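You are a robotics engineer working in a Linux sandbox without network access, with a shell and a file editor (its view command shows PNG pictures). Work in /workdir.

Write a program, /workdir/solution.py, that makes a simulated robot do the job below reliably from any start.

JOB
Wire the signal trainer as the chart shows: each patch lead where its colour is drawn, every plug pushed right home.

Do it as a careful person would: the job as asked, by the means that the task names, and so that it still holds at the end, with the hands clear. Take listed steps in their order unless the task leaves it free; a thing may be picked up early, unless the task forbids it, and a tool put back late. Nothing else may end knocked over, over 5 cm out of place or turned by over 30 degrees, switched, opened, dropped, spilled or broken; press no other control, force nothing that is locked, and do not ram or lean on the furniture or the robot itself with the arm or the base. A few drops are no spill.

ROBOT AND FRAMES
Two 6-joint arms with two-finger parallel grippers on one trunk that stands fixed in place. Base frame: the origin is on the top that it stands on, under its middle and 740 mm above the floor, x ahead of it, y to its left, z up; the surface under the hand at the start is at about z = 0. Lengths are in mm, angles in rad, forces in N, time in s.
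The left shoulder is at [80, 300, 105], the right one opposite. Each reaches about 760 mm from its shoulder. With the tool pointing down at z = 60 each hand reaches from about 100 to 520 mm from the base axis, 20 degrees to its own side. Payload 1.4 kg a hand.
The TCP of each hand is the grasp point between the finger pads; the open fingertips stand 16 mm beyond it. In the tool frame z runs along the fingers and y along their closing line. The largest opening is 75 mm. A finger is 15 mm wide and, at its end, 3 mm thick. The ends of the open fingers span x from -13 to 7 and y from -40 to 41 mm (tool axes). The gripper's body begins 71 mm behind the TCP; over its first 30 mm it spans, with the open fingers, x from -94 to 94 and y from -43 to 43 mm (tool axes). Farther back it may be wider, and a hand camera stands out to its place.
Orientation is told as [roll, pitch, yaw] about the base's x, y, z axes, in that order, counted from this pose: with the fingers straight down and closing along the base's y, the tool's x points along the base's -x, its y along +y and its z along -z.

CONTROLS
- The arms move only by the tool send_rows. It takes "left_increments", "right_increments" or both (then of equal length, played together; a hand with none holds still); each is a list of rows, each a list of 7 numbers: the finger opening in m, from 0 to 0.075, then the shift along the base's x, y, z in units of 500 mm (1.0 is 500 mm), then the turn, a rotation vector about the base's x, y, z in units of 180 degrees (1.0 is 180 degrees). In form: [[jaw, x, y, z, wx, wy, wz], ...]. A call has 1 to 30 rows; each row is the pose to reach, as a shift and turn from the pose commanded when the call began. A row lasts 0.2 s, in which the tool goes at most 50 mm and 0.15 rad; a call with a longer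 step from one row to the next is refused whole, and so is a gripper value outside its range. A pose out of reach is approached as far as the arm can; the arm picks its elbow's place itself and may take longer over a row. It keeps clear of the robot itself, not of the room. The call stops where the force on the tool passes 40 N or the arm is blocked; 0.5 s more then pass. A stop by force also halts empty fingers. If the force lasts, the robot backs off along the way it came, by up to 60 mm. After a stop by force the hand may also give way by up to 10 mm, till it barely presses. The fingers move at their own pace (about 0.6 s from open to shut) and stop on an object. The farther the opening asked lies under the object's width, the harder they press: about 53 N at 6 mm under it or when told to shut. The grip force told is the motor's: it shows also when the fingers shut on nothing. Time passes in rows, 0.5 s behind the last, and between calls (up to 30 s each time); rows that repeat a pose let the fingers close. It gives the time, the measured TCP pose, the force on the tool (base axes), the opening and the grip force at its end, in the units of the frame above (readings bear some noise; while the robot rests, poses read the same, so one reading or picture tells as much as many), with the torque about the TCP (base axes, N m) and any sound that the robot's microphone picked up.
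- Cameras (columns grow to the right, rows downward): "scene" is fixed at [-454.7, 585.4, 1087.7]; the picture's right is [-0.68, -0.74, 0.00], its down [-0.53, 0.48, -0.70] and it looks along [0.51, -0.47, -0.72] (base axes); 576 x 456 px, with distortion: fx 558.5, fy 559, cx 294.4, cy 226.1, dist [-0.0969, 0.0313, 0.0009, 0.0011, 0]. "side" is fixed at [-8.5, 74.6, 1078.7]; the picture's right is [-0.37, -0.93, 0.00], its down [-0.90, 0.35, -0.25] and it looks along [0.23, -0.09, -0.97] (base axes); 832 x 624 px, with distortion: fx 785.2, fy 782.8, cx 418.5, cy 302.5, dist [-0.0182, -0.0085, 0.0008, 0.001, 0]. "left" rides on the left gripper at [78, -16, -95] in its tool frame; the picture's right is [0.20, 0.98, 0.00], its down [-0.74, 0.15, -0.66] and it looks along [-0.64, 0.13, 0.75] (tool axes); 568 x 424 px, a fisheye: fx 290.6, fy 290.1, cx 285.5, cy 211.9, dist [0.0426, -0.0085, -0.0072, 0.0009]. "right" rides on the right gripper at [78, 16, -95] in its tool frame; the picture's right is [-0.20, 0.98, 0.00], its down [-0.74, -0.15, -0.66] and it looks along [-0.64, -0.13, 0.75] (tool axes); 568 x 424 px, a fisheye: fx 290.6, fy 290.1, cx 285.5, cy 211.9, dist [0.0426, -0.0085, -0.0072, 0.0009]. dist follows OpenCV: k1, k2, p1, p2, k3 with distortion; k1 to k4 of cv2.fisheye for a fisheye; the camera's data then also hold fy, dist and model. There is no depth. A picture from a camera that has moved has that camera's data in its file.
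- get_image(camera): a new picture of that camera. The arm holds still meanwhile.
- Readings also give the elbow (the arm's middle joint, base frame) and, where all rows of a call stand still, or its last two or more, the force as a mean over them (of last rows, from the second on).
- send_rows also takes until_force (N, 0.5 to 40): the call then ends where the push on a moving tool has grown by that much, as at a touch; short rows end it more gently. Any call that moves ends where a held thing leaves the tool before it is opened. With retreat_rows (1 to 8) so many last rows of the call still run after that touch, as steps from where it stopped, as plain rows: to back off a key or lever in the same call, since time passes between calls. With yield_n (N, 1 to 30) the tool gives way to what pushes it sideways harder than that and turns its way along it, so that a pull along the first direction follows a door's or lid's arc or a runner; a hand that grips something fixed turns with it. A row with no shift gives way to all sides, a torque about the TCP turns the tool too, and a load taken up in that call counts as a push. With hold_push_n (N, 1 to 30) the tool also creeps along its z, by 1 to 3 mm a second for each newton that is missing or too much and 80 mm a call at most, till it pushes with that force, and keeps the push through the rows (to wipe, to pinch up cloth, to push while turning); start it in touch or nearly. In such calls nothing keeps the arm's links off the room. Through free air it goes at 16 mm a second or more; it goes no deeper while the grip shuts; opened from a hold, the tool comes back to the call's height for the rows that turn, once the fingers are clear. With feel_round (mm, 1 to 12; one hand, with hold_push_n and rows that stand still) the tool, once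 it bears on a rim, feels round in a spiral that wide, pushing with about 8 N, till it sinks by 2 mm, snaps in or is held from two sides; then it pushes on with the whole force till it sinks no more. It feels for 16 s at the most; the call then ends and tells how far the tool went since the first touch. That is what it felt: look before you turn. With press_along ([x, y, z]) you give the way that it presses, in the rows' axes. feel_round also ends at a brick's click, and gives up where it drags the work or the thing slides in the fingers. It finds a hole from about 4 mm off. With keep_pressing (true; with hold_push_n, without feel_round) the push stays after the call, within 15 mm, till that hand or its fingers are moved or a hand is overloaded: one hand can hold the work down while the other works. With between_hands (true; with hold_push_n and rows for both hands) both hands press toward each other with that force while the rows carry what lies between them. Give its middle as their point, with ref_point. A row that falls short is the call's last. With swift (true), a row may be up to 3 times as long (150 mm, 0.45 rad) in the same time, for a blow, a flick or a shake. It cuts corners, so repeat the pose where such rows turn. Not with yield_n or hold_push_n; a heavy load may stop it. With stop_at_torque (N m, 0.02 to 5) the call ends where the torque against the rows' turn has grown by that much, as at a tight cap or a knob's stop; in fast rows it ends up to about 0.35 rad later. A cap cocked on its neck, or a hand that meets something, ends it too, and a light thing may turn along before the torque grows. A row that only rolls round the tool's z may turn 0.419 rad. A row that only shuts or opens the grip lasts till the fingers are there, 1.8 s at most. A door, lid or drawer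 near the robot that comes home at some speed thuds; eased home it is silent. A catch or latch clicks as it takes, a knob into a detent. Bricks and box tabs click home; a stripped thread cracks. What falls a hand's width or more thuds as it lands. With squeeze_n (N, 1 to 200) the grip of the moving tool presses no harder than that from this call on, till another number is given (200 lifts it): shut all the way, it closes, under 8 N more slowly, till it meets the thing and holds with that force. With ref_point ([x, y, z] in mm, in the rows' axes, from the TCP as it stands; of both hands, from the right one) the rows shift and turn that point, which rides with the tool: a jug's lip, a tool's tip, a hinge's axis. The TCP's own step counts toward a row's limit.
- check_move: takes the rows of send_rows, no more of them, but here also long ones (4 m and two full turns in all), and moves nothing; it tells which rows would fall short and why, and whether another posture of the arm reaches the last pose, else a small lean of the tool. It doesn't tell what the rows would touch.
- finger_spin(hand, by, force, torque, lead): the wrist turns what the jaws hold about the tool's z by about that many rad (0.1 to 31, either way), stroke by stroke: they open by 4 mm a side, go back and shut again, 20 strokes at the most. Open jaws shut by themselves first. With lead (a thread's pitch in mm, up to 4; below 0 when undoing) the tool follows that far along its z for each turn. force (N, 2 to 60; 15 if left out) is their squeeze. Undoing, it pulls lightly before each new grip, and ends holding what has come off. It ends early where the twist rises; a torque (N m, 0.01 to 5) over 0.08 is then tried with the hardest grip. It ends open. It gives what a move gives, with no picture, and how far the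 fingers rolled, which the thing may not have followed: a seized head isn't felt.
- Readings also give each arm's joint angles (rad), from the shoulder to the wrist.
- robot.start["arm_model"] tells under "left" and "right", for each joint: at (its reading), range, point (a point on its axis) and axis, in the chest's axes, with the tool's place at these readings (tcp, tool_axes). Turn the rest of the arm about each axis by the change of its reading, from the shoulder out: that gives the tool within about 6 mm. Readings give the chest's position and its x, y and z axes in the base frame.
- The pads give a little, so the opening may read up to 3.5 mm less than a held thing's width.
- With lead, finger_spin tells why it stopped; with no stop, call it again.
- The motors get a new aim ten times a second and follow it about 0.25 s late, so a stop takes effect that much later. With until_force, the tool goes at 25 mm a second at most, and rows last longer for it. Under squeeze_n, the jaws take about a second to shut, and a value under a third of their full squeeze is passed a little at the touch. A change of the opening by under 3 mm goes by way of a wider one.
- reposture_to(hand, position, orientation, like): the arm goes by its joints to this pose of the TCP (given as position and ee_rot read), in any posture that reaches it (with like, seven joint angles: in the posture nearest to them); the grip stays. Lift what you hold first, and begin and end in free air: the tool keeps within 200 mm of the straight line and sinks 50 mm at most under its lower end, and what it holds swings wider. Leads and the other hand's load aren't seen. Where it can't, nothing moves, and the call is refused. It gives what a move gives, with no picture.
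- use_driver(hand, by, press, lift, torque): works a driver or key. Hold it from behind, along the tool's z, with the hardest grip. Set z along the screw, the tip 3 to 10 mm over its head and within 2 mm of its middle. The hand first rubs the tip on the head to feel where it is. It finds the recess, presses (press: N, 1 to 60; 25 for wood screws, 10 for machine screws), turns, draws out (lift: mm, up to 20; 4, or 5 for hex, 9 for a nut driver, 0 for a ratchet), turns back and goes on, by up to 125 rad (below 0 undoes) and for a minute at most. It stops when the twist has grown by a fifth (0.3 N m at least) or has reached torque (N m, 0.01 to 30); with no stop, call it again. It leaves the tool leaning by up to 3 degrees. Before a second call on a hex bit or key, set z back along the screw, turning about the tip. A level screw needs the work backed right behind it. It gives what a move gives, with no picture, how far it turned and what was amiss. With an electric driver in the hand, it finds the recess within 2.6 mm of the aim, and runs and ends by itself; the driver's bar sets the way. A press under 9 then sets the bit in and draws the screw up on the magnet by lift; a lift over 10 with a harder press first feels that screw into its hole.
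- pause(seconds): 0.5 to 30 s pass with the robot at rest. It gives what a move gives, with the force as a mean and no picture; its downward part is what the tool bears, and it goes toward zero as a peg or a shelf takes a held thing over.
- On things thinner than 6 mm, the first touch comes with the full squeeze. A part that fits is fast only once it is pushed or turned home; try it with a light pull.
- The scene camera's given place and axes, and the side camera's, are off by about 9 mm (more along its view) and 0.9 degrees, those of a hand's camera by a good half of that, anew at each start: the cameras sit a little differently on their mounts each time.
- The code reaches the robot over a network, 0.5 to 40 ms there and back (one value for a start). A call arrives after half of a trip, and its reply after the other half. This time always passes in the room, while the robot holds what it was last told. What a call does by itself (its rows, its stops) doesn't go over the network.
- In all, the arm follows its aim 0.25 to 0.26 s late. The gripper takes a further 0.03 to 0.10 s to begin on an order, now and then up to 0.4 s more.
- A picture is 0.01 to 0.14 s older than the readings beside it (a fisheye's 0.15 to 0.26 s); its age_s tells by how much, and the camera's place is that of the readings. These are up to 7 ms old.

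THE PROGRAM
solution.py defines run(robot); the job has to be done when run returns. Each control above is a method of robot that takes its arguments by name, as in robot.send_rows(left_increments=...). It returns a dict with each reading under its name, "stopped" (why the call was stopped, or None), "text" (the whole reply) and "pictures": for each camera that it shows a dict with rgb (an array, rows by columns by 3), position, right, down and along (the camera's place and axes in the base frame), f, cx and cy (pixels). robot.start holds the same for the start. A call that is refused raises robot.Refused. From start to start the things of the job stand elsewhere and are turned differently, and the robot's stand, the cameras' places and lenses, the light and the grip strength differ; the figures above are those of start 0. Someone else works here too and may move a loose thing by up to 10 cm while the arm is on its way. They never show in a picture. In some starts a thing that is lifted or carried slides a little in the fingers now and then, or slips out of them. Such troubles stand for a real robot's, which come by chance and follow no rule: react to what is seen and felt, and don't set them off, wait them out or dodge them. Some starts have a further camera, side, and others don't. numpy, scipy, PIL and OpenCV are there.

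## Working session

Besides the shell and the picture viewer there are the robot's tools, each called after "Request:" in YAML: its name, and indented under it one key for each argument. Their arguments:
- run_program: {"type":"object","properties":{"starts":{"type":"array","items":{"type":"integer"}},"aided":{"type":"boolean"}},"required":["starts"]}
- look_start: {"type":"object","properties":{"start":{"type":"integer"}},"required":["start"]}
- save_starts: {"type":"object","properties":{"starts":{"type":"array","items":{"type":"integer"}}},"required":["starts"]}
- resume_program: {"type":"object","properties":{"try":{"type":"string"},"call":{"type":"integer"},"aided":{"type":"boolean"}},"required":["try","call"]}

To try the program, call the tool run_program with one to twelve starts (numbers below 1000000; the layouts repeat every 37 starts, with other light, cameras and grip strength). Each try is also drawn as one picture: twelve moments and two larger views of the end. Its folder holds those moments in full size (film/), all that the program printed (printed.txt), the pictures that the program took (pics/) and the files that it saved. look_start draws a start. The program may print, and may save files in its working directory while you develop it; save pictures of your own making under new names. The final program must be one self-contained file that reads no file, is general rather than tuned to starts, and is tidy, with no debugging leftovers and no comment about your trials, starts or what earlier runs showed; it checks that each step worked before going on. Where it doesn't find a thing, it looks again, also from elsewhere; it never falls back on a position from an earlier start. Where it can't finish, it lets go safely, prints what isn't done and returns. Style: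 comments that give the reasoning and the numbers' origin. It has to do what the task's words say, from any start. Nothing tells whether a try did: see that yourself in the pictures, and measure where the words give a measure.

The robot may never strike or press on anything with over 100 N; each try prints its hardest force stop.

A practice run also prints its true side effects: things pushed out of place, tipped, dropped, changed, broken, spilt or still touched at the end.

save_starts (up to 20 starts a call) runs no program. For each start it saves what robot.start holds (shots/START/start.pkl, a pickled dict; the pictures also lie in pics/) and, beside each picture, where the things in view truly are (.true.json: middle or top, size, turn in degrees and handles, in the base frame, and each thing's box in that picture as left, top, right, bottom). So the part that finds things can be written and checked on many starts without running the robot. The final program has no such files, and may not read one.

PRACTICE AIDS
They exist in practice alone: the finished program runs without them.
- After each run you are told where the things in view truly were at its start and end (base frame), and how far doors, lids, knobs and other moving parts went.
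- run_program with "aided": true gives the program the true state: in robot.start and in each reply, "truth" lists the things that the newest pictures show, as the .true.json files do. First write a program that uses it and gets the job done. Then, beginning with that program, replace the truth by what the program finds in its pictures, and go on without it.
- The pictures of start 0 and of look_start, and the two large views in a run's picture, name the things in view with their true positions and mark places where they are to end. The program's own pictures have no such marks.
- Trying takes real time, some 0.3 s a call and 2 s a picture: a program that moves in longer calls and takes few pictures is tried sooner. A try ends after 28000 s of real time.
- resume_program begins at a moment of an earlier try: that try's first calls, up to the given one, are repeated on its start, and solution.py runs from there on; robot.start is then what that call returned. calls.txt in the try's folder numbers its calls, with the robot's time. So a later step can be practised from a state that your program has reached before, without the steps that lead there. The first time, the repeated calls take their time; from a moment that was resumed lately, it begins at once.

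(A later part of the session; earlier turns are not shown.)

```bash
cd /workdir && cat src/h_job.py | sed -n 1,420p
```

```text
# ---------------------------------------------------------------- the job

Sighting = collections.namedtuple('Sighting', 'quality pose sure floor clutter')
Plan = collections.namedtuple('Plan', 'cost arm plug grasp tether socket slant')


def upright(grip, slack=0.):
    """Whether a plug is held so that its pin shows and the hand can set it upright over the panel."""
    return 6 * DEG - slack < grip[3] < 36 * DEG + slack


def holding(arm):
    """Whether the fingers hold a plug's body: 12 mm across its sides, 16 across its corners."""
    return 9.5 < arm.width < 16.8


class Job(Workplace):

    def __init__(self, robot):
        super().__init__(robot)
        self.seen = {}                  # colour: poses in which its loose plugs were last seen
        self.hints = {}                 # colour: where to search first
        self.tried = collections.defaultdict(list)      # colour: where a plug was taken in vain
        self.failures = collections.Counter()           # colour: setbacks since its last plug went in
        self.tangled = set()            # colours whose second plug is better laid out anew
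        self.proud = None               # sockets whose plugs were not right home when last examined
        self.colour = self.taken = None                 # the lead in work, and how its plug was taken

    def bare(self, colour):
        return [socket for socket in self.wiring[colour] if socket not in self.bench.seated]

    def filled(self, colour):
        return [socket for socket in self.wiring[colour] if socket in self.bench.seated]

    def takers(self, colour):
        """The arms that can fill any socket that a lead still needs."""
        return [arm for arm in self.workers
                if all(self.bench.slant_for(arm, socket) for socket in self.bare(colour))] or self.workers

    # ------------------------------------------------------------ finding a plug

    def in_reach_of_lead(self, colour, points):
        """Whether a loose plug can lie at these points, given where the lead's other end is."""
        filled = self.filled(colour)
        middle, reach = (SOCKETS[filled[0]], Tether.LENGTH) if filled else (MIDDLE, 480)
        return norm(self.bench.local(points) - middle) < reach

    def plugs_in(self, view, colour, earlier=None):
        """The loose plugs of a colour in this view, the plainest first.

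        A plug that is not plainly flat is only placed for sure with an earlier view from elsewhere.
        """
        bench, (x, y), starts = self.bench, np.round(view.t[:2]), []
        sights = [(v, colour_layers(v, colour) * np.dstack([v.sight] + [v.sight * 0 + 1] * 3)) for v in (view, earlier) if v]
        for floor in (0., TOP):
            spots = grid(x - 330, x + 330, y - 330, y + 330, 1., floor + 6)
            filled = smooth(sample(sights[0][1], view.project(spots))[..., 0], 3)
            middles = spots[::3, ::3][(filled[::3, ::3] > .6) & (smooth(filled, 15)[::3, ::3] < .7)]
            middles = middles[(bench.floor(middles) == floor) & self.in_reach_of_lead(colour, middles)]
            middles = middles[bench.shown(view.t, middles)]
            starts += [(start, floor) for start in (plug_candidates(*sights[0], middles) if len(middles) else ())]
        found, clutter = [], Clutter(bench, [v for v, _ in sights])
        for start, floor in starts:
            pose, quality = fit_plug(sights[:1], start, floor, .05)
            sure = quality > .76 and floor == 0
            if not sure:
                pose, quality = max([(pose, quality), fit_plug(sights[:1], pose, floor, .7)], key=lambda fit: fit[1])
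            if not sure and earlier and quality > .35:
                # It may hang higher up on the same line of sight.
                ray = view.t - pose[:3]
                both = max((fit_plug(sights, pose + np.r_[lift * ray / ray[2], 0, 0, 0], floor, 1.) for lift in (0, 8, 20)),
                           key=lambda fit: fit[1])
                if both[1] > max(.5 if floor else .4, .7 * quality):
                    (pose, quality), sure = both, True
            # On the panel, seated plugs, cables and print can pass for a lying plug in any one view.
            if floor == 0 or (bench.shown(view.t, pose[None, :3])[0] and (sure or not earlier)
                              and quality > (.68 if colour == 'white' else .52)):
                found.append(Sighting(quality, pose, sure, floor, clutter))
        found.sort(key=lambda plug: .3 * (plug.floor > 0 and not plug.sure) - plug.quality - .1 * plug.sure)
        found = [plug for i, plug in enumerate(found) if all(norm(plug.pose[:3] - o.pose[:3]) > 11.5 for o in found[:i])]
        DBG.plugs(self, view, colour, found)  #DBG
        # Plugs fit by 0.5 to 0.9; cables, print and shadows stay under 0.45.
        return [plug for plug in found if plug.quality > (.42 if plug.sure else .48)]

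    def outlooks(self, spots):
        """Postures all over the bench, as (arm, motor angles, price, how well each spot shows)."""
        bench = self.bench
        targets = bench.world(grid(-250, 71, -300, 301, 80.).reshape(-1, 3))
        for arm in self.workers:
            lens = arm.mount.at(*arm.camera())
            lens.arm, lens.width = arm, SHUT
            sight = cv2.erode(open_sight(lens), np.ones((41, 41)), borderValue=0)
            for target in targets[[norm(spots - target).min() < 70 for target in targets]]:
                q, cost = bench.viewpoints(arm, target, (210, 260), 135, tilts=(-30, -15, 0, 15))
                for i in np.argsort(cost + 2 * bench.random.random(len(q)))[:3]:
                    if cost[i] < np.inf:
                        p, R = arm.place(q[i])
                        eye = p + R @ lens.t
                        shows = sample(sight, lens.project((spots - p) @ R)) * ramp(norm(spots - eye), 380, 260)
                        shows[shows > 0] *= bench.shown(eye, spots[shows > 0])
                        yield arm, q[i], cost[i], shows

    def search(self, colour):
        """Yields the plugs seen in one view after another, each showing the most that has not been seen yet."""
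        bench = self.bench
        spots = bench.world(grid(-400, 260, -420, 421, 16.).reshape(-1, 3))
        spots[:, 2] = bench.floor(spots) + 6
        spots = spots[self.in_reach_of_lead(colour, spots) & (bench.clearance(spots) > 3)]
        # Likely places are where the plug was last known to be, and near the trainer.
        unseen = ((.15 + ramp(norm(spots - self.hints.get(colour, bench.t)), 200, 0))
                  * (1 + 2 * ramp(box_distance(bench.local(spots), *CASE), 120, 0)))
        outlooks = list(self.outlooks(spots))
        for _ in range(min(12, len(outlooks))):
            arm, q, _, shows = outlooks.pop(np.argmax([
                shows @ unseen / (1 + .15 * cost + .1 * norm(q - arm.q) + .3 * (arm is not self.active))
                for arm, q, cost, shows in outlooks]))
            arm.jaw = SHUT
            with contextlib.suppress(Setback):
                self.travel(arm, q, 135, hold=2)
                view = self.look(arm)
                unseen *= 1 - .85 * shows
                yield self.plugs_in(view, colour)

    def jinx(self, colour, plug):
        """A surcharge for each time that taking a plug from there came to nothing."""
        return sum(3.5 for at in self.tried[colour] if norm(at - plug.pose[:3]) < 28)

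    def plan(self, colour, loyalty):
        """The cheapest way to take one of the plugs seen, turn it and bring it over a socket, or None.

        A change of arms is priced at `loyalty`.
        """
        bench, plugs, plans = self.bench, self.seen[colour], []
        # The nearer free socket comes first, so that the lead's other end is not dragged along.
        socket, other = sorted(self.wiring[colour], key=lambda i: (
            i in bench.seated, norm(bench.world(SOCKETS[i]) - plugs[0].pose[:3])))
        fixed = other in bench.seated
        for arm in self.workers:
            for slant in filter(None, [bench.slant_for(arm, socket)]):
                for plug in [plug for plug in plugs[:2] if plug.floor <= plugs[0].floor]:
                    at = plug.pose[:3]
                    anchor = bench.world(SOCKETS[other]) + 45 * UP if fixed else at - 120 * heading(plug.pose[3])
                    # Of two plugs, the one on the socket's side leaves the other uncovered.
                    covers = max(unit(o.pose[:3] - at) @ unit(bench.world(SOCKETS[socket]) - at) for o in plugs)
                    extra = (1.5 * ramp(covers, 0, .4) + loyalty * (arm is not self.active)
                             + 12 * ramp(plug.quality, .7, .4) + self.jinx(colour, plug))
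                    grasps = sorted((grasp for opening in OPENINGS for grasp in bench.grasps(arm, plug, opening)),
                                    key=lambda grasp: grasp.cost)
                    for way in (1, -1):
                        for grasp in [grasp for grasp in grasps if grasp.grip[3] * way > 0][:1]:
                            if plans and grasp.cost + extra > min(plan.cost for plan in plans):
                                continue
                            tether = Tether(arm, arm.solve(grasp.p, grasp.R), way, anchor, fixed)
                            for pivot, _, p, R, _ in bench.pivots(arm, grasp.grip, slant, at, tether)[:1]:
                                insertion = bench.insertions(arm, socket, [slant], tether.after(arm.solve(p, R)))[0][0]
                                plans.append(Plan(extra + grasp.cost + pivot + insertion, arm, plug, grasp, tether, socket, slant))
        DBG.say('plans', *['%s %s %.1f/%.1f' % (p.arm.hand, 'MP'[int(p.grasp.grip[3] > 0)], p.grasp.cost, p.cost) for p in plans])  #DBG
        return min(plans, key=lambda plan: plan.cost, default=None)

    def approach(self, colour):
        """Finds a loose plug and looks at it from close by till its pose is sure.

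        Returns the plug and the plan for it, if there is one.
        """
        views, search = [], filter(None, self.search(colour))
        for attempt in range(9):
            if not self.seen.get(colour):
                self.seen[colour], views = next(search, None), []
            if not self.seen[colour]:
                raise Lost('no loose %s plug was found' % colour)
            plan = self.plan(colour, 3. if views else .4)
            plug = plan.plug if plan else self.seen[colour][0]
            at = plug.pose[:3]
            arm = plan.arm if plan else min(self.workers, key=lambda arm: norm(at - arm.kin.base))
            views = [view for view in views if view.arm is arm and norm(view.t - at) < 260]
            if views and (plug.sure or len(views) > 2) or attempt > 7:
                self.hints[colour] = at
                return plug, plan
            arm.jaw = OPENINGS[0]
            view = self.look_at(arm, at, (150, 170, 200), plug.floor + 45, unlike=views,
                                near=plan and arm.solve(plan.grasp.p, plan.grasp.R))
            self.seen[colour] = self.plugs_in(view, colour, views[-1] if views else None) if view else []
            views += [view] if view else []

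    # ------------------------------------------------------------ taking and turning it

    def hover(self, arm, plug, grasp):
        """Brings the open fingers over a plug and looks once more.

        Returns the grasp, moved with the plug, or None if the plug is not there any more.
        """
        bench, (_, p, R, _, arm.jaw) = self.bench, grasp
        # The way down passes the trainer's edge, so it keeps aside if that is near.
        aside = np.vstack([0 * UP, 7 * heading(np.arange(8) * np.pi / 4)])
        room = bench.room(arm, arm.solve(p + aside[:, None] + np.array([[30], [50]]) * UP, R), arm.jaw, plug.floor)
        self.travel(arm, arm.solve(p + 30 * UP + aside[np.argmax(np.minimum(room.min(1), 9) - norm(aside) / 20)], R), hold=2)
        view = self.look(arm)
        layers = colour_layers(view, self.colour)
        if not bench.shown(view.t, plug.pose[None, :3])[0]:
            return grasp

        def outline(x, blur):
            poses = plug.pose + x @ np.eye(6)[[0, 1, 3]]
            return plug_fit(view, layers, poses[:, :3], plug_axes(poses), blur,
                            lambda points: sample(view.sight, view.project(points)))

        def fit(doubt):
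            def score(x, blur):
                support, length = outline(x, blur)
                return support - .2 * length - ((x / doubt) ** 2).sum(1)
            x = optimise(score, np.zeros(3), doubt)
            return np.divide(*np.add(outline(x[None], 1.5), [[0], [10]]))[0], x
        # The hand may have brushed the cable on its way; a plug that has moved far must show plainly.
        quality, x = fit(np.array([3, 3, .15]))
        if quality < .7 * plug.quality:
            quality, x = max((quality, x), fit(np.array([8, 8, .25])), key=lambda found: found[0])
        DBG.say('over it', x * [1, 1, 1 / DEG], 'q %.2f of %.2f' % (quality, plug.quality))  #DBG
        DBG.box(view, plug.pose + x @ np.eye(6)[[0, 1, 3]], 'over')  #DBG
        if quality < np.interp(norm(x[:2]), [6, 9], [.5, .75]) * plug.quality or norm(x[:2]) > 16 or abs(x[2]) > 25 * DEG:
            return None
        at, swing = plug.pose[:3], turn(2, x[2])
        moved = grasp._replace(p=at + vec(x[0], x[1], 0) + swing @ (p - at), R=swing @ R)
        q = arm.solve(moved.p, moved.R)
        return moved if arm.kin.margin(q) > .02 and bench.room(arm, q, arm.jaw, plug.floor) > -2 else grasp

    def lower(self, arm, plug, grasp):
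        """Lowers the open fingers about a plug, till their tips are on the floor if it lies there."""
        _, p, R, _, opening = grasp
        touch = p + (tip_drop(R, opening) - tip_drop(R, 12)) * UP
        arm.follow(np.vstack([arm.straight(touch + 17 * UP, R), arm.solve(touch + 7 * UP, R)]), step=7)
        DBG.say('down', arm.pose[0] - touch, arm.force)  #DBG
        for beyond in np.array([8, 8, 14]) * (p[2] - tip_drop(R, 12) < plug.floor + 4):
            if arm.force[2] > 9:        # going down freely, friction shows as 2 to 4 N
                break
            arm.glide(touch - beyond * UP, R, step=7)
            DBG.say('down', arm.pose[0] - touch, arm.force)  #DBG
            if (arm.pose[0] - touch)[2] < 3:
                break
        if (arm.pose[0] - touch)[2] > 5.5:
            raise Setback('the fingers came down on something')

    def relocate(self, colour, plug):
        """Takes a hemmed-in plug as it can be had and lays it down in the open."""
        bench, at, options = self.bench, plug.pose[:3], []
        filled, takers = self.filled(colour), self.takers(colour)
        anchor = bench.world(SOCKETS[filled[0]]) if filled else at - 120 * heading(plug.pose[3])
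        for arm in self.workers:
            grasp = bench.any_grasp(arm, plug)
            for price, *way in bench.clearings(arm, plug, grasp, anchor, takers)[:1] if grasp.cost < np.inf else ():
                options.append((2 * grasp.cost + price + 2 * (arm is not self.active), arm, grasp, *way))
        if not options:
            raise Lost('the %s plug lies where the hands cannot get at it' % colour)
        price, arm, grasp, p, R, laid = min(options, key=lambda option: option[0])
        DBG.say('== MOVE', colour, arm.hand, 'cost', grasp.cost, price, 'at', bench.local(at), 'to', bench.local(laid.pose[:3]), 'open', grasp.opening, 'along', (grasp.p + grasp.R @ PAD - at) @ plug_axes(plug.pose)[:, 0])  #DBG
        self.seen[colour] = [plug._replace(sure=False)]
        grasp = self.hover(arm, plug, grasp) or self.failures[colour] % 2 and grasp
        if not grasp:
            return
        self.lower(arm, plug, grasp)
        arm.play([arm.q], touching=True, hold=0)
        arm.grip(0., squeeze_n=25)
        arm.glide(grasp.p + 20 * UP, grasp.R, step=10)
        DBG.say('got', arm.width, arm.squeeze)  #DBG
        if arm.width < 1.5:
            raise Setback('the fingers missed the plug')
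        self.travel(arm, arm.solve(p + 18 * UP, R), 45)
        arm.glide(p + 2 * UP, R, step=7)
        self.let_go(arm)
        self.seen[colour] = [laid]

    def close_lightly(self, arm):
        """Shuts the fingers with 4 N, while the shoulder takes the load off their tips."""
        ease, eased = np.array([0, -.5, 0, 0, 0, 0]) * PLAY, 0
        arm.send([arm.q + ease], touching=True)
        arm.grip(14.5, squeeze_n=200)   # too narrow for the plug to stand on its edge
        for _ in range(8):
            arm.grip(0., squeeze_n=4)
            if arm.squeeze > 9 and arm.width > 9:   # a grip can be made harder but not lighter
                arm.grip(14.8, squeeze_n=200)
            elif arm.width > 12.5 and eased < 3:    # the fingertips still rub on the table
                arm.send([arm.q + arm.lag + ease], touching=True)
                eased += 1
            else:
                break

    def rolled(self, arm, plug, grasp):
        """Yields a grasp, then the same with the hand rolled by 22 degrees to either side, as far as there is room."""
        yield grasp
        axis, across = heading(plug.pose[3]), heading(plug.pose[3] + np.pi / 2)
        present = np.arctan(grasp.R[2, 1] / (grasp.R[:, 1] @ across))
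        for roll in np.array([22, -22]) * DEG * (1 if np.sin(4 * plug.pose[5]) >= 0 else -1):
            R = exp_rot((roll - present) * axis) @ grasp.R
            p = grasp.p + (grasp.R - R) @ PAD * [1, 1, 0] + (tip_drop(R, 12) - tip_drop(grasp.R, 12)) * UP
            q = arm.solve(p, R)
            if abs(roll - present) > 8 * DEG and arm.kin.margin(q) > .02 and self.bench.room(arm, q, 22, plug.floor) > -2:
                arm.grip(22., squeeze_n=200)
                yield grasp._replace(p=p, R=R, opening=22.)

    def take(self, arm, plug, grasp):
        """Grips a lying plug so lightly that it can still be turned between the pads.

        Its cable may hold it rolled; gripped by two edges it would slip out later.
        """
        self.seen[self.colour] = [other._replace(sure=False) for other in self.seen[self.colour] if other is not plug]
        for grasp in self.rolled(arm, plug, grasp):
            self.lower(arm, plug, grasp)
            self.close_lightly(arm)
            DBG.say('gripped', arm.pose[0] - grasp.p, arm.width, arm.squeeze)  #DBG
            if arm.width < 13.2:
                break
        if not 9.5 < arm.width < 13.2:
            raise Setback('the plug was not gripped by its sides')
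        arm.held, self.taken = grasp.grip, grasp
        arm.glide(grasp.p + 30 * UP, grasp.R, hold=2)
        if arm.squeeze > 10 or not holding(arm):
            raise Setback('the plug was not gripped by its body')
        DBG.grip(self, arm)  #DBG

    def pivot(self, arm, goal):
        """Pushes the pin against a wall of the trainer while the hand swings over it.

        Returns whether the hand went as it should with the pin on the wall.
        """
        way = np.sign(goal - arm.held[3])       # the plug ends about 4 degrees short of the hand's swing
        for _, push, p, R, grips in self.bench.pivots(arm, arm.held, goal + way * 3 * DEG, arm.pose[0], arm.tether)[:1]:
            before = p[0] - 12 * push
            self.travel(arm, arm.solve(before, R[0]), 75)
            if abs(arm.pose[0][2] - before[2]) > 2.5:
                arm.glide(before, R[0], step=5)
            q, tips, lag, leads = arm.solve(p, R), held_tip(grips), arm.lag, []
            for change in np.diff(q, axis=0, prepend=[arm.q]):
                lag = np.where(abs(change) > .003, PLAY * np.sign(change), lag)
                leads.append(lag)
            # The plug turns at 1 to 7 N. The push starts low and grows by what the hand is left
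            # behind, at 4 mm a newton in the soft wrist.
            force = 1.
            for stage in [(0, 1, 2), (3, 4), (5, 6), (7,)] + [(8,)] * 7:
                arm.play([arm.pushing(p[i], R[i], force * push, tips[i]) + leads[i] for i in stage], step=6, touching=True)
                i = stage[-1]
                short = p[i] + R[i] @ PAD - arm.pose[0] - arm.pose[1] @ PAD
                DBG.say('pivot', i, force, 'short', short @ push, short[2], arm.width, arm.squeeze)  #DBG
                if arm.stopped or i == 8 and short @ push < 2 or force > 9:
                    break
                force = max(force + min(2., .2 * short @ push), 0.)
            if short @ push > 18:
                raise Setback('the hand was held back from the wall')
            # Turned toward the camera, it also slides about 5 mm deeper in between the fingers.
            slide = 4.2 * max(goal - arm.held[3], 0)
            arm.held = turned(arm.held, [goal - way * np.clip(short @ push, -6, 15) / 40])[0] - [0, 0, slide, 0]
            self.stand_back(arm, push)
            DBG.say('pivoted at', self.bench.local(p[-1]), 'wound, spare', np.array(arm.tether.along(arm.q[None]))[1:, 0] / [DEG, 1])  #DBG
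            return abs(short @ push) < 5
        raise Setback('no wall is in reach to turn the plug against')

    def stand_back(self, arm, push):
        """Leaves the wall and, if there is room, tips the hand till the plug shows against the table."""
        p, R = arm.pose
        back, tilt = combos([20., 45.], np.array([0, 15, 30]) * DEG)
        p, R = p - back[:, None] * push + 12 * UP, R @ turn(1, tilt)
        behind = p + 110 * unit(apply(R, held_tip(arm.held) - arm.mount.t))
        cost = (self.bench.cost(arm, arm.solve(p, R)[:, None], 12, tether=arm.tether) + tilt + back / 100
                + 2 * ramp(self.bench.clearance(behind), 20, -10))
        best = cost.argmin()
        arm.play([arm.q, *arm.straight(p[best], R[best])], step=15, hold=2)

    def inspect(self, arm, doubt, distance_doubt=2., trust=10.):
        """Looks at the held plug and corrects its grip, which may be `doubt` off.

        One picture tells little about the tip's distance from the camera, so this has its own
        doubt. A quite different slant has to fit better by `trust` mm of outline. Returns the view,
        and how many mm of the plug's outline showed: about 45, or less if it is black or white.
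        """
        if not holding(arm):
            raise Setback('the plug slipped from the fingers')
        view, before = self.look(arm), arm.held
        lens, layers = view.at(*arm.camera()), colour_layers(view, self.colour)

        def fit(guess, doubt, distance_doubt):
            def score(x, blur):
                support, length = plug_fit(lens, layers, *held_plug(x), blur, lambda at: past_fingers(lens.t, at, 12))
                farther = norm(held_tip(x) - lens.t) - norm(held_tip(guess) - lens.t)
                return (support - .2 * length - 2 * (((x - guess) / doubt) ** 2).sum(-1)
                        - 2 * (farther / distance_doubt) ** 2)
            grip = optimise(score, guess, 1.3 * doubt, size=300)
            return score(grip[None], 1.5)[0], grip
        near = fit(before, doubt, distance_doubt)
        far = max((fit(guess, np.array([3.5, .7, 3.5, 8 * DEG]), 4.) for guess in turned(before, np.arange(-60, 101, 20) * DEG)),
                  key=lambda fit: fit[0])
        score, grip = far if far[0] > max(near[0] + trust, 10) else near
        arm.held = grip if score > 5 else before
        DBG.held(self, arm, view, self.colour, before, lens, (near[0], far[0], far[1][3] / DEG))  #DBG
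        return view, score

    # ------------------------------------------------------------ plugging it in

    def place_view(self, view):
        """A view in the trainer's frame, placed by the panel's print; None if cables hide that."""
        return self.print.register(view.within(self.bench.t, self.bench.R))

    def sight_socket(self, view, socket):
        """Where the socket's mouth lies in the arm's own coordinates, and which way is truly up."""
        placed, expected = self.place_view(view), self.bench.world(SOCKETS[socket])
        if placed is None:              # the calibration alone is good to 2 mm
            DBG.say('no print')  #DBG
            return expected, UP
        mouth = view.t + view.R @ placed.R.T @ (SOCKETS[socket] - placed.t)
        self.shaken |= norm(mouth - expected) > 6
        DBG.sight(self, view, placed, socket, mouth)  #DBG
        return mouth, view.R @ placed.R.T @ UP

    def depth(self, arm, mouth):
        """How far the pin's tip is under the socket's mouth."""
        p, R = arm.pose
        return (mouth - p - R @ held_tip(arm.held))[2]

    def bear(self, arm, pose, rise, force):
        """Aims the hand `rise` mm higher than it is, on the upright through a pose, with an upward force on top."""
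        goal, R = np.r_[pose[0][:2], arm.pose[0][2] + rise], pose[1]
```

```bash
cd /workdir && cat src/h_job.py | sed -n 421,830p
```

```text
        lead = PLAY * np.clip((arm.solve(goal + 5 * np.sign(rise) * UP, R) - arm.solve(goal, R)) / .003, -1, 1)
        arm.play([arm.pushing(goal, R, force * UP, held_tip(arm.held)) + lead], step=5, touching=True)

    def press(self, arm, mouth, forces):
        """Pushes the plug straight down where it stands, with one force after another till it has snapped."""
        pose = arm.pose
        for force in forces:
            snapped = 'snap' in arm.sounds
            self.bear(arm, pose, -2, -force)
            DBG.say('press', force, arm.pose[0] + arm.pose[1] @ held_tip(arm.held) - mouth, arm.force, arm.sounds)  #DBG
            if snapped:
                break
        return self.depth(arm, mouth)

    def peck(self, arm, aim, R, height):
        """Lowers the pin's tip onto a point, and on till it bears with about 7 N; returns its depth."""
        tip = held_tip(arm.held)
        arm.glide(aim + height * UP - R @ tip, R, step=5)
        change = arm.align(tip, aim)
        start = arm.q + arm.lag - PLAY * [0, 0, 0, 1, 1, 0]
        end, lever = start.copy(), abs(arm.kin.jacobian(arm.q, tip)[2, 1])
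        end[1] = arm.q[1] + change[1] + PLAY[1] + 7 * lever / STIFFNESS[1] + .005 / lever
        arm.send(np.linspace(start, end, 9), touching=True)
        DBG.say('peck', norm(change[3:5]) * 190, arm.pose[0] + arm.pose[1] @ tip - aim, arm.force)  #DBG
        return self.depth(arm, aim)

    def caught(self, arm):
        """Whether the pin is in a hole: then the hand cannot be swayed even when it has been raised a little."""
        self.bear(arm, arm.pose, 5, 0)
        (p, R), tip, places = arm.pose, held_tip(arm.held), []
        for force in (2.5, -2.5, 0):
            arm.play([arm.pushing(p, R, force * unit(R[:, 1] * [1, 1, 0]), tip)], touching=True)
            places.append(arm.pose[0] + arm.pose[1] @ tip)
        DBG.say('sway', norm(places[0] - places[1]))  #DBG
        return norm(places[0] - places[1]) < 8

    def push_home(self, arm, mouth):
        """Pushes until the plug snaps home; returns whether its pin is in the socket at all.

        If it jams, it is gripped anew, as the socket has it. If it still resists, a cable is under
        its shoulder, and more force would only hide that.
        """
        for attempt in range(2):
            depth = self.press(arm, mouth, (12, 14, 16, 18, 20))
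            arm.play([arm.q], touching=True)
            if 'snap' in arm.sounds:
                return True
            DBG.stuck(self, arm, mouth)  #DBG
            # The arm gives 4 mm at this force; the socket's springs begin 11 mm down.
            inside = depth > 11 and (attempt or self.caught(arm))
            if depth > 25 or depth > 17 and not inside:
                self.withdraw(arm, mouth)
                raise Setback('the plug gave way in the fingers')
            if attempt or not inside or 'snap' in arm.sounds:
                return inside
            arm.grip(17.)
            arm.grip(0.)

    def rises(self, placed, sockets):
        """{socket: how far its plug stands proud}, for those of {socket: colour} that a view shows well."""
        layers = {colour: colour_layers(placed, colour) for colour in HUES}
        seats = {i: seat_of(seat_fit(placed, layers, i, colour), self.bench.twists.get(i, 0.)) for i, colour in sockets.items()}
        DBG.say('rises', *['%d:%.1f/%d' % (i, rise, plain * 100) for i, (plain, _, rise) in seats.items() if plain > .1])  #DBG
        return {i: rise for i, (plain, _, rise) in seats.items() if plain > .25}

    def stands_proud(self, arm, socket):
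        """Opens the fingers and looks at the plug: it also snaps with a cable under its shoulder."""
        DBG.home(self, arm, self.colour, socket)  #DBG
        self.bench.twists[socket] = bearing(arm.pose[1][:, 1]) - self.bench.yaw
        arm.grip(24., squeeze_n=200)
        placed = self.place_view(self.look(arm))
        return bool(placed) and self.rises(placed, {socket: self.colour}).get(socket, 0) > PROUD

    def withdraw(self, arm, mouth):
        """Pulls the pin out, no higher than it must; the socket's springs hold it from 11 mm down.

        Returns whether it came.
        """
        pose, force = arm.pose, 6. * (self.depth(arm, mouth) > 11)
        for _ in range(10):
            depth = self.depth(arm, mouth)
            if depth < -1.5:
                return True
            self.bear(arm, pose, 3 if depth > 11 else depth + 4, force)
            DBG.say('pull', force, self.depth(arm, mouth), arm.force)  #DBG
            force = 0. if self.depth(arm, mouth) < min(depth - 3, 11) else min(force + 4, 28)
        return False

    def stir(self, arm, mouth, R, reach):
        """Sweeps a cable off a socket, in four strokes outward with the pin's tip just over the panel.

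        An arch that the plug's shoulder has carried down slips off and springs up beside it.
        """
        bench, tip, height = self.bench, R @ held_tip(arm.held), 3.5
        DBG.say('== STIR', reach)  #DBG
        for way in heading(bench.random.uniform(0, 2 * np.pi) + np.array([0, 2, 1, 3]) * np.pi / 2):
            spots = mouth + np.linspace(5, reach, 8)[:, None] * way
            free = ((bench.room(arm, arm.solve(spots - tip, R), 12, TOP, arm.held) > -2)
                    & (box_distance(bench.local(spots) * [1, 1, .5], *CASE) < -5))
            far = spots[max(np.cumprod(free).sum() - 1, 0)]
            arm.follow(arm.solve(np.array([spots[0], far, far, spots[0]]) + height * UP - tip, R), step=9, touching=True)
            height = np.clip(height + .7 * (3.5 + self.depth(arm, mouth)), -1, 8)
            DBG.say('stroke', far - mouth, 'end', arm.pose[0] + arm.pose[1] @ held_tip(arm.held) - mouth, arm.force)  #DBG

    def leave_in(self, arm, socket):
        DBG.say('== SEATED', self.colour, socket)  #DBG
        self.bench.seated[socket] = self.colour
        self.let_go(arm)

    def seat(self, arm, socket, side, stirs=0):
        """From just over a socket: finds it with the pin's tip, pushes the plug home and lets go."""
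        distance_doubt, misses, doubts = 2., 0, 0
        while misses < 9 and stirs < 6:
            view, outline = self.inspect(arm, np.array([2, .6, 2, 4 * DEG]), distance_doubt, 30. if misses < 2 else 20.)
            if not upright(arm.held, 6 * DEG) or outline < 4 and self.colour not in GREYS:
                raise Setback('the plug turned in the fingers')
            mouth, up = self.sight_socket(view, socket)
            R = exp_rot(np.cross(UP, up)) @ tool_axes(side, -arm.held[3])
            arm.sounds = ''
            # The mouth takes the pin from 1.5 mm off. After two misses, the tip tries all round it.
            touch = self.peck(arm, mouth + 2.2 * (misses > 1) * heading(2.4 * misses), R, 6 if stirs else 9)
            # On the panel the tip sinks by no more than 1.5 mm under the firmer push.
            inside = self.press(arm, mouth, [10]) > min(touch + 2.5, 8) and self.push_home(arm, mouth)
            if 'snap' in arm.sounds:
                if not self.stands_proud(arm, socket) or doubts == 3:
                    return self.leave_in(arm, socket)
                DBG.say('== PROUD', self.colour, socket)  #DBG
                arm.grip(0.)
                inside, doubts = True, doubts + 1
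            elif not inside:
                misses += 1
                if touch > -7:
                    # The tip stood on the panel, and that tells how far from the camera it is.
                    ray, distance_doubt = unit(held_tip(arm.held) - arm.camera()[0]), .2
                    arm.held = arm.held + np.r_[ray * np.clip(touch - 1, -5, 7) / (R @ ray)[2], 0]
            if not self.withdraw(arm, mouth) and inside:
                return self.leave_in(arm, socket)       # the last examination will judge it
            if inside or touch < -7 or misses % 3 == 0:
                self.stir(arm, mouth, R, (20, 30, 40)[stirs % 3])
                distance_doubt, stirs = 2., stirs + 1
            # Once a cable has been in the way, the plug stays low, where it cannot get over it again.
            arm.glide(mouth + (7 if stirs else 20) * UP - R @ held_tip(arm.held), R, hold=2)
        raise Setback('the plug did not go into socket %s' % LABELS[socket])

    def insert(self, arm, socket):
        """Carries the upright plug to a socket and seats it."""
        bench = self.bench
        for _, side, _ in bench.insertions(arm, socket, arm.held[3:], arm.tether)[:1]:
            R = tool_axes(side, -arm.held[3])
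            p = bench.world(SOCKETS[socket]) + 20 * UP - R @ held_tip(arm.held)
            self.travel(arm, arm.solve(p, R), 140, hold=2)
            DBG.say('hover', bench.local(arm.pose[0]) - bench.local(p), 'side', (side - bench.yaw) / DEG, 'wound, spare', arm.tether and np.array(arm.tether.along(arm.q[None]))[1:, 0] / [DEG, 1])  #DBG
            if norm(arm.pose[0] - p) > 16:
                raise Setback('the cable holds the hand back')
            return self.seat(arm, socket, side)
        raise Setback('the hand cannot hold the plug over socket %s' % LABELS[socket])

    def let_go(self, arm):
        arm.held = arm.tether = self.taken = None
        arm.grip(24., squeeze_n=200)
        arm.glide(arm.pose[0] + np.clip(135 - arm.pose[0][2], 0, 45) * UP, step=12)

    def connect(self, colour):
        """Puts one loose plug of a lead into one of its sockets."""
        moves = doubts = 0
        while True:
            plug, plan = self.approach(colour)
            if plan and plan.grasp.cost + self.jinx(colour, plug) < (7, 10, 15, 99)[moves]:
                DBG.say('== PLAN', colour, plan.socket, plan.arm.hand, 'cost', plan.grasp.cost, plan.cost, 'slant', plan.grasp.grip[3] / DEG, 'at', self.bench.local(plug.pose[:3]), 'open', plan.grasp.opening, 'roll', plan.grasp.R[2, 1] / DEG)  #DBG
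                # If a plug does not show well from right above twice over, the fingers will tell.
                grasp = self.hover(plan.arm, plug, plan.grasp) or doubts and plan.grasp
                if grasp:
                    break
                doubts += 1
            elif moves < 3:
                self.relocate(colour, plug)
                moves += 1
            else:
                raise Lost('the %s plug lies where the hands cannot take it' % colour)
        arm = plan.arm
        self.tried[colour].append(plug.pose[:3])
        self.take(arm, plug, grasp)
        arm.tether = plan.tether
        for _ in range(3):
            smooth_swing = self.pivot(arm, plan.slant)
            plain = self.inspect(arm, np.array([3, .7, 3, 7 * DEG]), trust=10. * smooth_swing)[1] > 15
            if upright(arm.held) and (plain or smooth_swing) and self.bench.insertions(arm, plan.socket, arm.held[3:]):
                break
        else:
            raise Setback('the plug did not turn upright')
        arm.grip(0., squeeze_n=200)
        self.insert(arm, plan.socket)
        self.failures[colour], self.tried[colour] = 0, []
        self.tangled.discard(colour)

    # ------------------------------------------------------------ checking and mending

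    def examine(self, sockets):
        """Looks at {socket: colour} from several sides and notes which have their plug.

        Returns those whose plugs stand proud.
        """
        bench, views = self.bench, []
        shown, rises, aimed = collections.defaultdict(list), collections.defaultdict(list), collections.Counter()

        def doubtful(i):
            sure = len(rises[i]) > 2 or len(rises[i]) == 2 and max(rises[i]) <= PROUD
            return aimed[i] < 3 and not (sure and max(shown[i], default=0) > .6)
        while any(map(doubtful, sockets)):
            socket = min(filter(doubtful, sockets), key=lambda i: len(rises[i]) + aimed[i])
            aimed[socket] += 1
            target = bench.world(SOCKETS[socket])
            arm = min(self.workers, key=lambda arm: norm(target - arm.kin.base) + 150 * (arm is not self.active))
            arm.jaw = SHUT
            view = self.look_at(arm, target, (220, 250), 155, unlike=views, tilts=(-35, -25, -15))
            views += [view] if view else []
            placed = view and self.place_view(view)
            if placed:
                for i, rise in self.rises(placed, sockets).items():
                    rises[i].append(rise)
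                for i, colour in sockets.items():
                    if sample(placed.sight, placed.project(SOCKETS[i] + np.outer([0, 26], UP))).all():
                        shown[i].append(standing(placed, colour_layers(placed, colour), i))
        DBG.say('== EXAMINED', len(views), {i: (np.round(np.array(shown[i]) * 10).astype(int).tolist(), np.array(rises[i]).tolist()) for i in sockets})  #DBG
        for i, colour in sockets.items():
            if max(shown[i], default=0) > .7:
                bench.seated[i] = colour
            elif len(shown[i]) > 2 and max(shown[i]) < .45:
                bench.seated.pop(i, None)
        return [i for i in sockets if i in bench.seated and len(rises[i]) > 1
                and sorted(rises[i])[(len(rises[i]) - 1) // 2] > PROUD]

    def unplug(self, socket):
        """Grips a seated plug by its sides and pulls it just out; returns arm, camera side, mouth and axes."""
        bench = self.bench
        sides = bench.yaw + bench.twists.get(socket, 0.) + np.arange(4) * np.pi / 2
        colour = bench.seated.pop(socket)
        try:
            ways = [(cost + 2 * (arm is not self.active), arm, side, slant) for arm in self.workers for cost, side, slant
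                    in bench.insertions(arm, socket, np.arange(12, 31, 3) * DEG, sides=sides, opening=24)[:1]]
            if not ways:
                raise Setback('the plug in socket %s cannot be gripped' % LABELS[socket])
            _, arm, side, slant = min(ways, key=lambda way: way[0])
            body, grip = (COLLAR_HEIGHT + HALF_BODY[0]) * UP, PAD + GRIP_BACK * vec(np.sin(slant), 0, np.cos(slant))
            R, arm.jaw = tool_axes(side, -slant), 24.
            self.travel(arm, arm.solve(bench.world(SOCKETS[socket]) + body + 40 * UP - R @ grip, R), hold=2)
            mouth, up = self.sight_socket(self.look(arm), socket)
            R = exp_rot(np.cross(UP, up)) @ R
            p = mouth + body - R @ grip
            for _ in range(3):
                arm.glide(p, R, step=7)
                DBG.say('about it', arm.pose[0] - p, arm.force)  #DBG
                if norm(arm.pose[0] - p) < 3.5 or arm.force[2] > 9:
                    break
            if norm(arm.pose[0] - p) > 7:
                raise Setback('the fingers did not get about the plug')
            arm.grip(0., squeeze_n=200)
            if not holding(arm):
                raise Setback('the fingers missed the plug')
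            p, axes = arm.pose
            arm.held = np.r_[(mouth + body - p) @ axes * [1, 0, 1], slant]
            if not self.withdraw(arm, mouth):
                raise Setback('the plug does not come out')
        except Setback:
            bench.seated[socket], arm.held = colour, None
            raise
        return arm, side, mouth, R

    def reseat(self, socket):
        """Frees the cable that is pinched under a plug."""
        DBG.say('== RESEAT', socket)  #DBG
        arm, side, mouth, R = self.unplug(socket)
        self.stir(arm, mouth, R, 26)
        arm.glide(mouth + 7 * UP - R @ held_tip(arm.held), R, hold=2)
        self.seat(arm, socket, side, stirs=1)

    def open_spot(self, arm):
        """A place for the free end of the lead in work, clear in all recent views."""
        clutters = [Clutter(self.bench, [view]) for view in self.recent]
        return self.bench.open_spot(arm, (self.filled(self.colour) + self.bare(self.colour))[0],
                                    lambda points: np.max([clutter(points) for clutter in clutters], 0),
                                    self.takers(self.colour))

    def rehang(self, colour):
        """Pulls out a lead's only seated plug, lifts the whole lead, lays its free end down in the
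        open and seats the plug again."""
        DBG.say('== REHANG', colour)  #DBG
        bench = self.bench
        self.tangled.discard(colour)
        self.examine({socket: colour for socket in self.wiring[colour]})
        if len(self.filled(colour)) != 1:
            return
        socket, spot = self.filled(colour)[0], self.open_spot(self.active or self.workers[-1])
        arm, _, mouth, _ = self.unplug(socket)
        self.seen[colour], self.hints[colour], self.tried[colour] = [], spot, []
        # With its plugs the lead hangs down 390 mm; it has to clear the arches of the others.
        self.travel(arm, bench.over(arm, mouth, (500, 470, 440), arm.q), 140)
        DBG.outside(self)  #DBG
        for place, heights in ((spot, (500, 470, 440)), (spot, (330, 300)), ((spot + mouth) / 2, (230, 200))):
            if self.advance(arm, [bench.over(arm, place, heights, arm.q)]):
                raise Setback('the lead is caught')
            DBG.say('hang', bench.local(place), bench.local(arm.pose[0]), arm.q * 100)  #DBG
            DBG.outside(self)  #DBG
        self.insert(arm, socket)

    def recover(self):
        """After a setback: lays a held plug down and lets go. Where it was taken is best, as the way
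        back unwinds its cable."""
        arm = self.active
        if arm is None:
            return
        arm.play([arm.q], touching=True, hold=0)
        for taken in (self.taken, None) if arm.held is not None and holding(arm) else ():
            with contextlib.suppress(Setback):
                p, R = (taken.p, taken.R) if taken else arm.place(self.bench.over(arm, self.open_spot(arm), (45, 60), arm.q))
                self.travel(arm, arm.solve(p + UP * max(8, 8 - (p + R @ held_tip(arm.held))[2]), R))
                break
        if arm.held is not None:
            self.hints[self.colour] = arm.pose[0] * [1, 1, 0]
        self.let_go(arm)

    # ------------------------------------------------------------ the whole job

    def attempt(self, colour, step, subject):
        """Runs one step of the work on a lead. After a setback, the hands are left free for the next."""
        DBG.check(self, colour)  #DBG
        self.colour, self.bench.restless = colour, 1.5 * min(self.failures[colour], 2)
        try:
            if self.shaken:
                self.locate_trainer()
            return step(subject)
        # A refused call, an empty choice or a degenerate fit is a setback like any other.
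        except (Setback, self.robot.Refused, LookupError, ValueError) as setback:
            DBG.setback(self, setback)  #DBG
            self.failures[colour] += 1
            if isinstance(setback, Lost) or self.failures[colour] % 4 == 3:
                self.tangled.add(colour)
            self.shaken = True
            self.recover()

    def in_time(self):
        return max(arm.reply['time'] for arm in self.arms) < 7000

    def wire(self, views):
        for colour in self.wiring:
            for view in views:
                self.seen[colour] = [plug for plug in self.plugs_in(view, colour) if plug.floor == 0]
                if self.seen[colour]:
                    break
        self.connect_all()

    def connect_all(self):
        """Works until an examination finds every plug home; a stubborn lead is put off till the next round."""
        # Leads between the middle sockets go first, before other cables lie across these. The black
        # and the white one are the hardest to see on the panel and go last.
        order = sorted(self.wiring, key=lambda colour: (
            GREYS.index(colour) if colour in GREYS else -1,
            abs(SOCKETS[list(self.wiring[colour]), 1]).sum()))
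        sockets = {socket: colour for colour in order for socket in self.wiring[colour]}
        reseated = collections.Counter()
        for patience in range(5, 60, 4):
            for colour in order:
                while self.bare(colour) and self.failures[colour] < patience and self.in_time():
                    tangled = colour in self.tangled and self.filled(colour)
                    self.attempt(colour, self.rehang if tangled else self.connect, colour)
            if len(self.bench.seated) == len(sockets):
                self.proud = self.attempt(order[0], self.examine, sockets)
                mend = [socket for socket in self.proud or () if reseated[socket] < 4]
                if self.proud is not None and not mend and len(self.bench.seated) == len(sockets):
                    return
                for socket in mend if self.in_time() else ():
                    reseated[socket] += 1
                    self.attempt(sockets[socket], self.reseat, socket)

    def finish(self):
        """Takes the hands clear and tells what is left undone."""
        DBG.say('== DONE', len(self.bench.seated), 't', DBG.robot.t)  #DBG
        with contextlib.suppress(Setback):
            if self.active:
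                self.park(self.active)
        undone = ['the %s plug is not in %s' % (colour, LABELS[i]) for colour in self.wiring for i in self.bare(colour)]
        undone += ['the plug in %s may not be right home' % LABELS[i] for i in self.proud or ()]
        undone += ['the %s hand is not clear' % arm.hand for arm in self.arms if arm is self.active]
        print('Not done: ' + '; '.join(undone or ['no lead is plugged in']) if undone or not self.wiring
              else 'All leads are plugged in as the chart shows.')


def run(robot):
    robot = DBG.begin(robot)  #DBG
    job = Job(robot)
    try:
        job.wire(job.prepare())
    except (Setback, robot.Refused) as setback:
        print('Stopped:', setback)
    job.finish()
```

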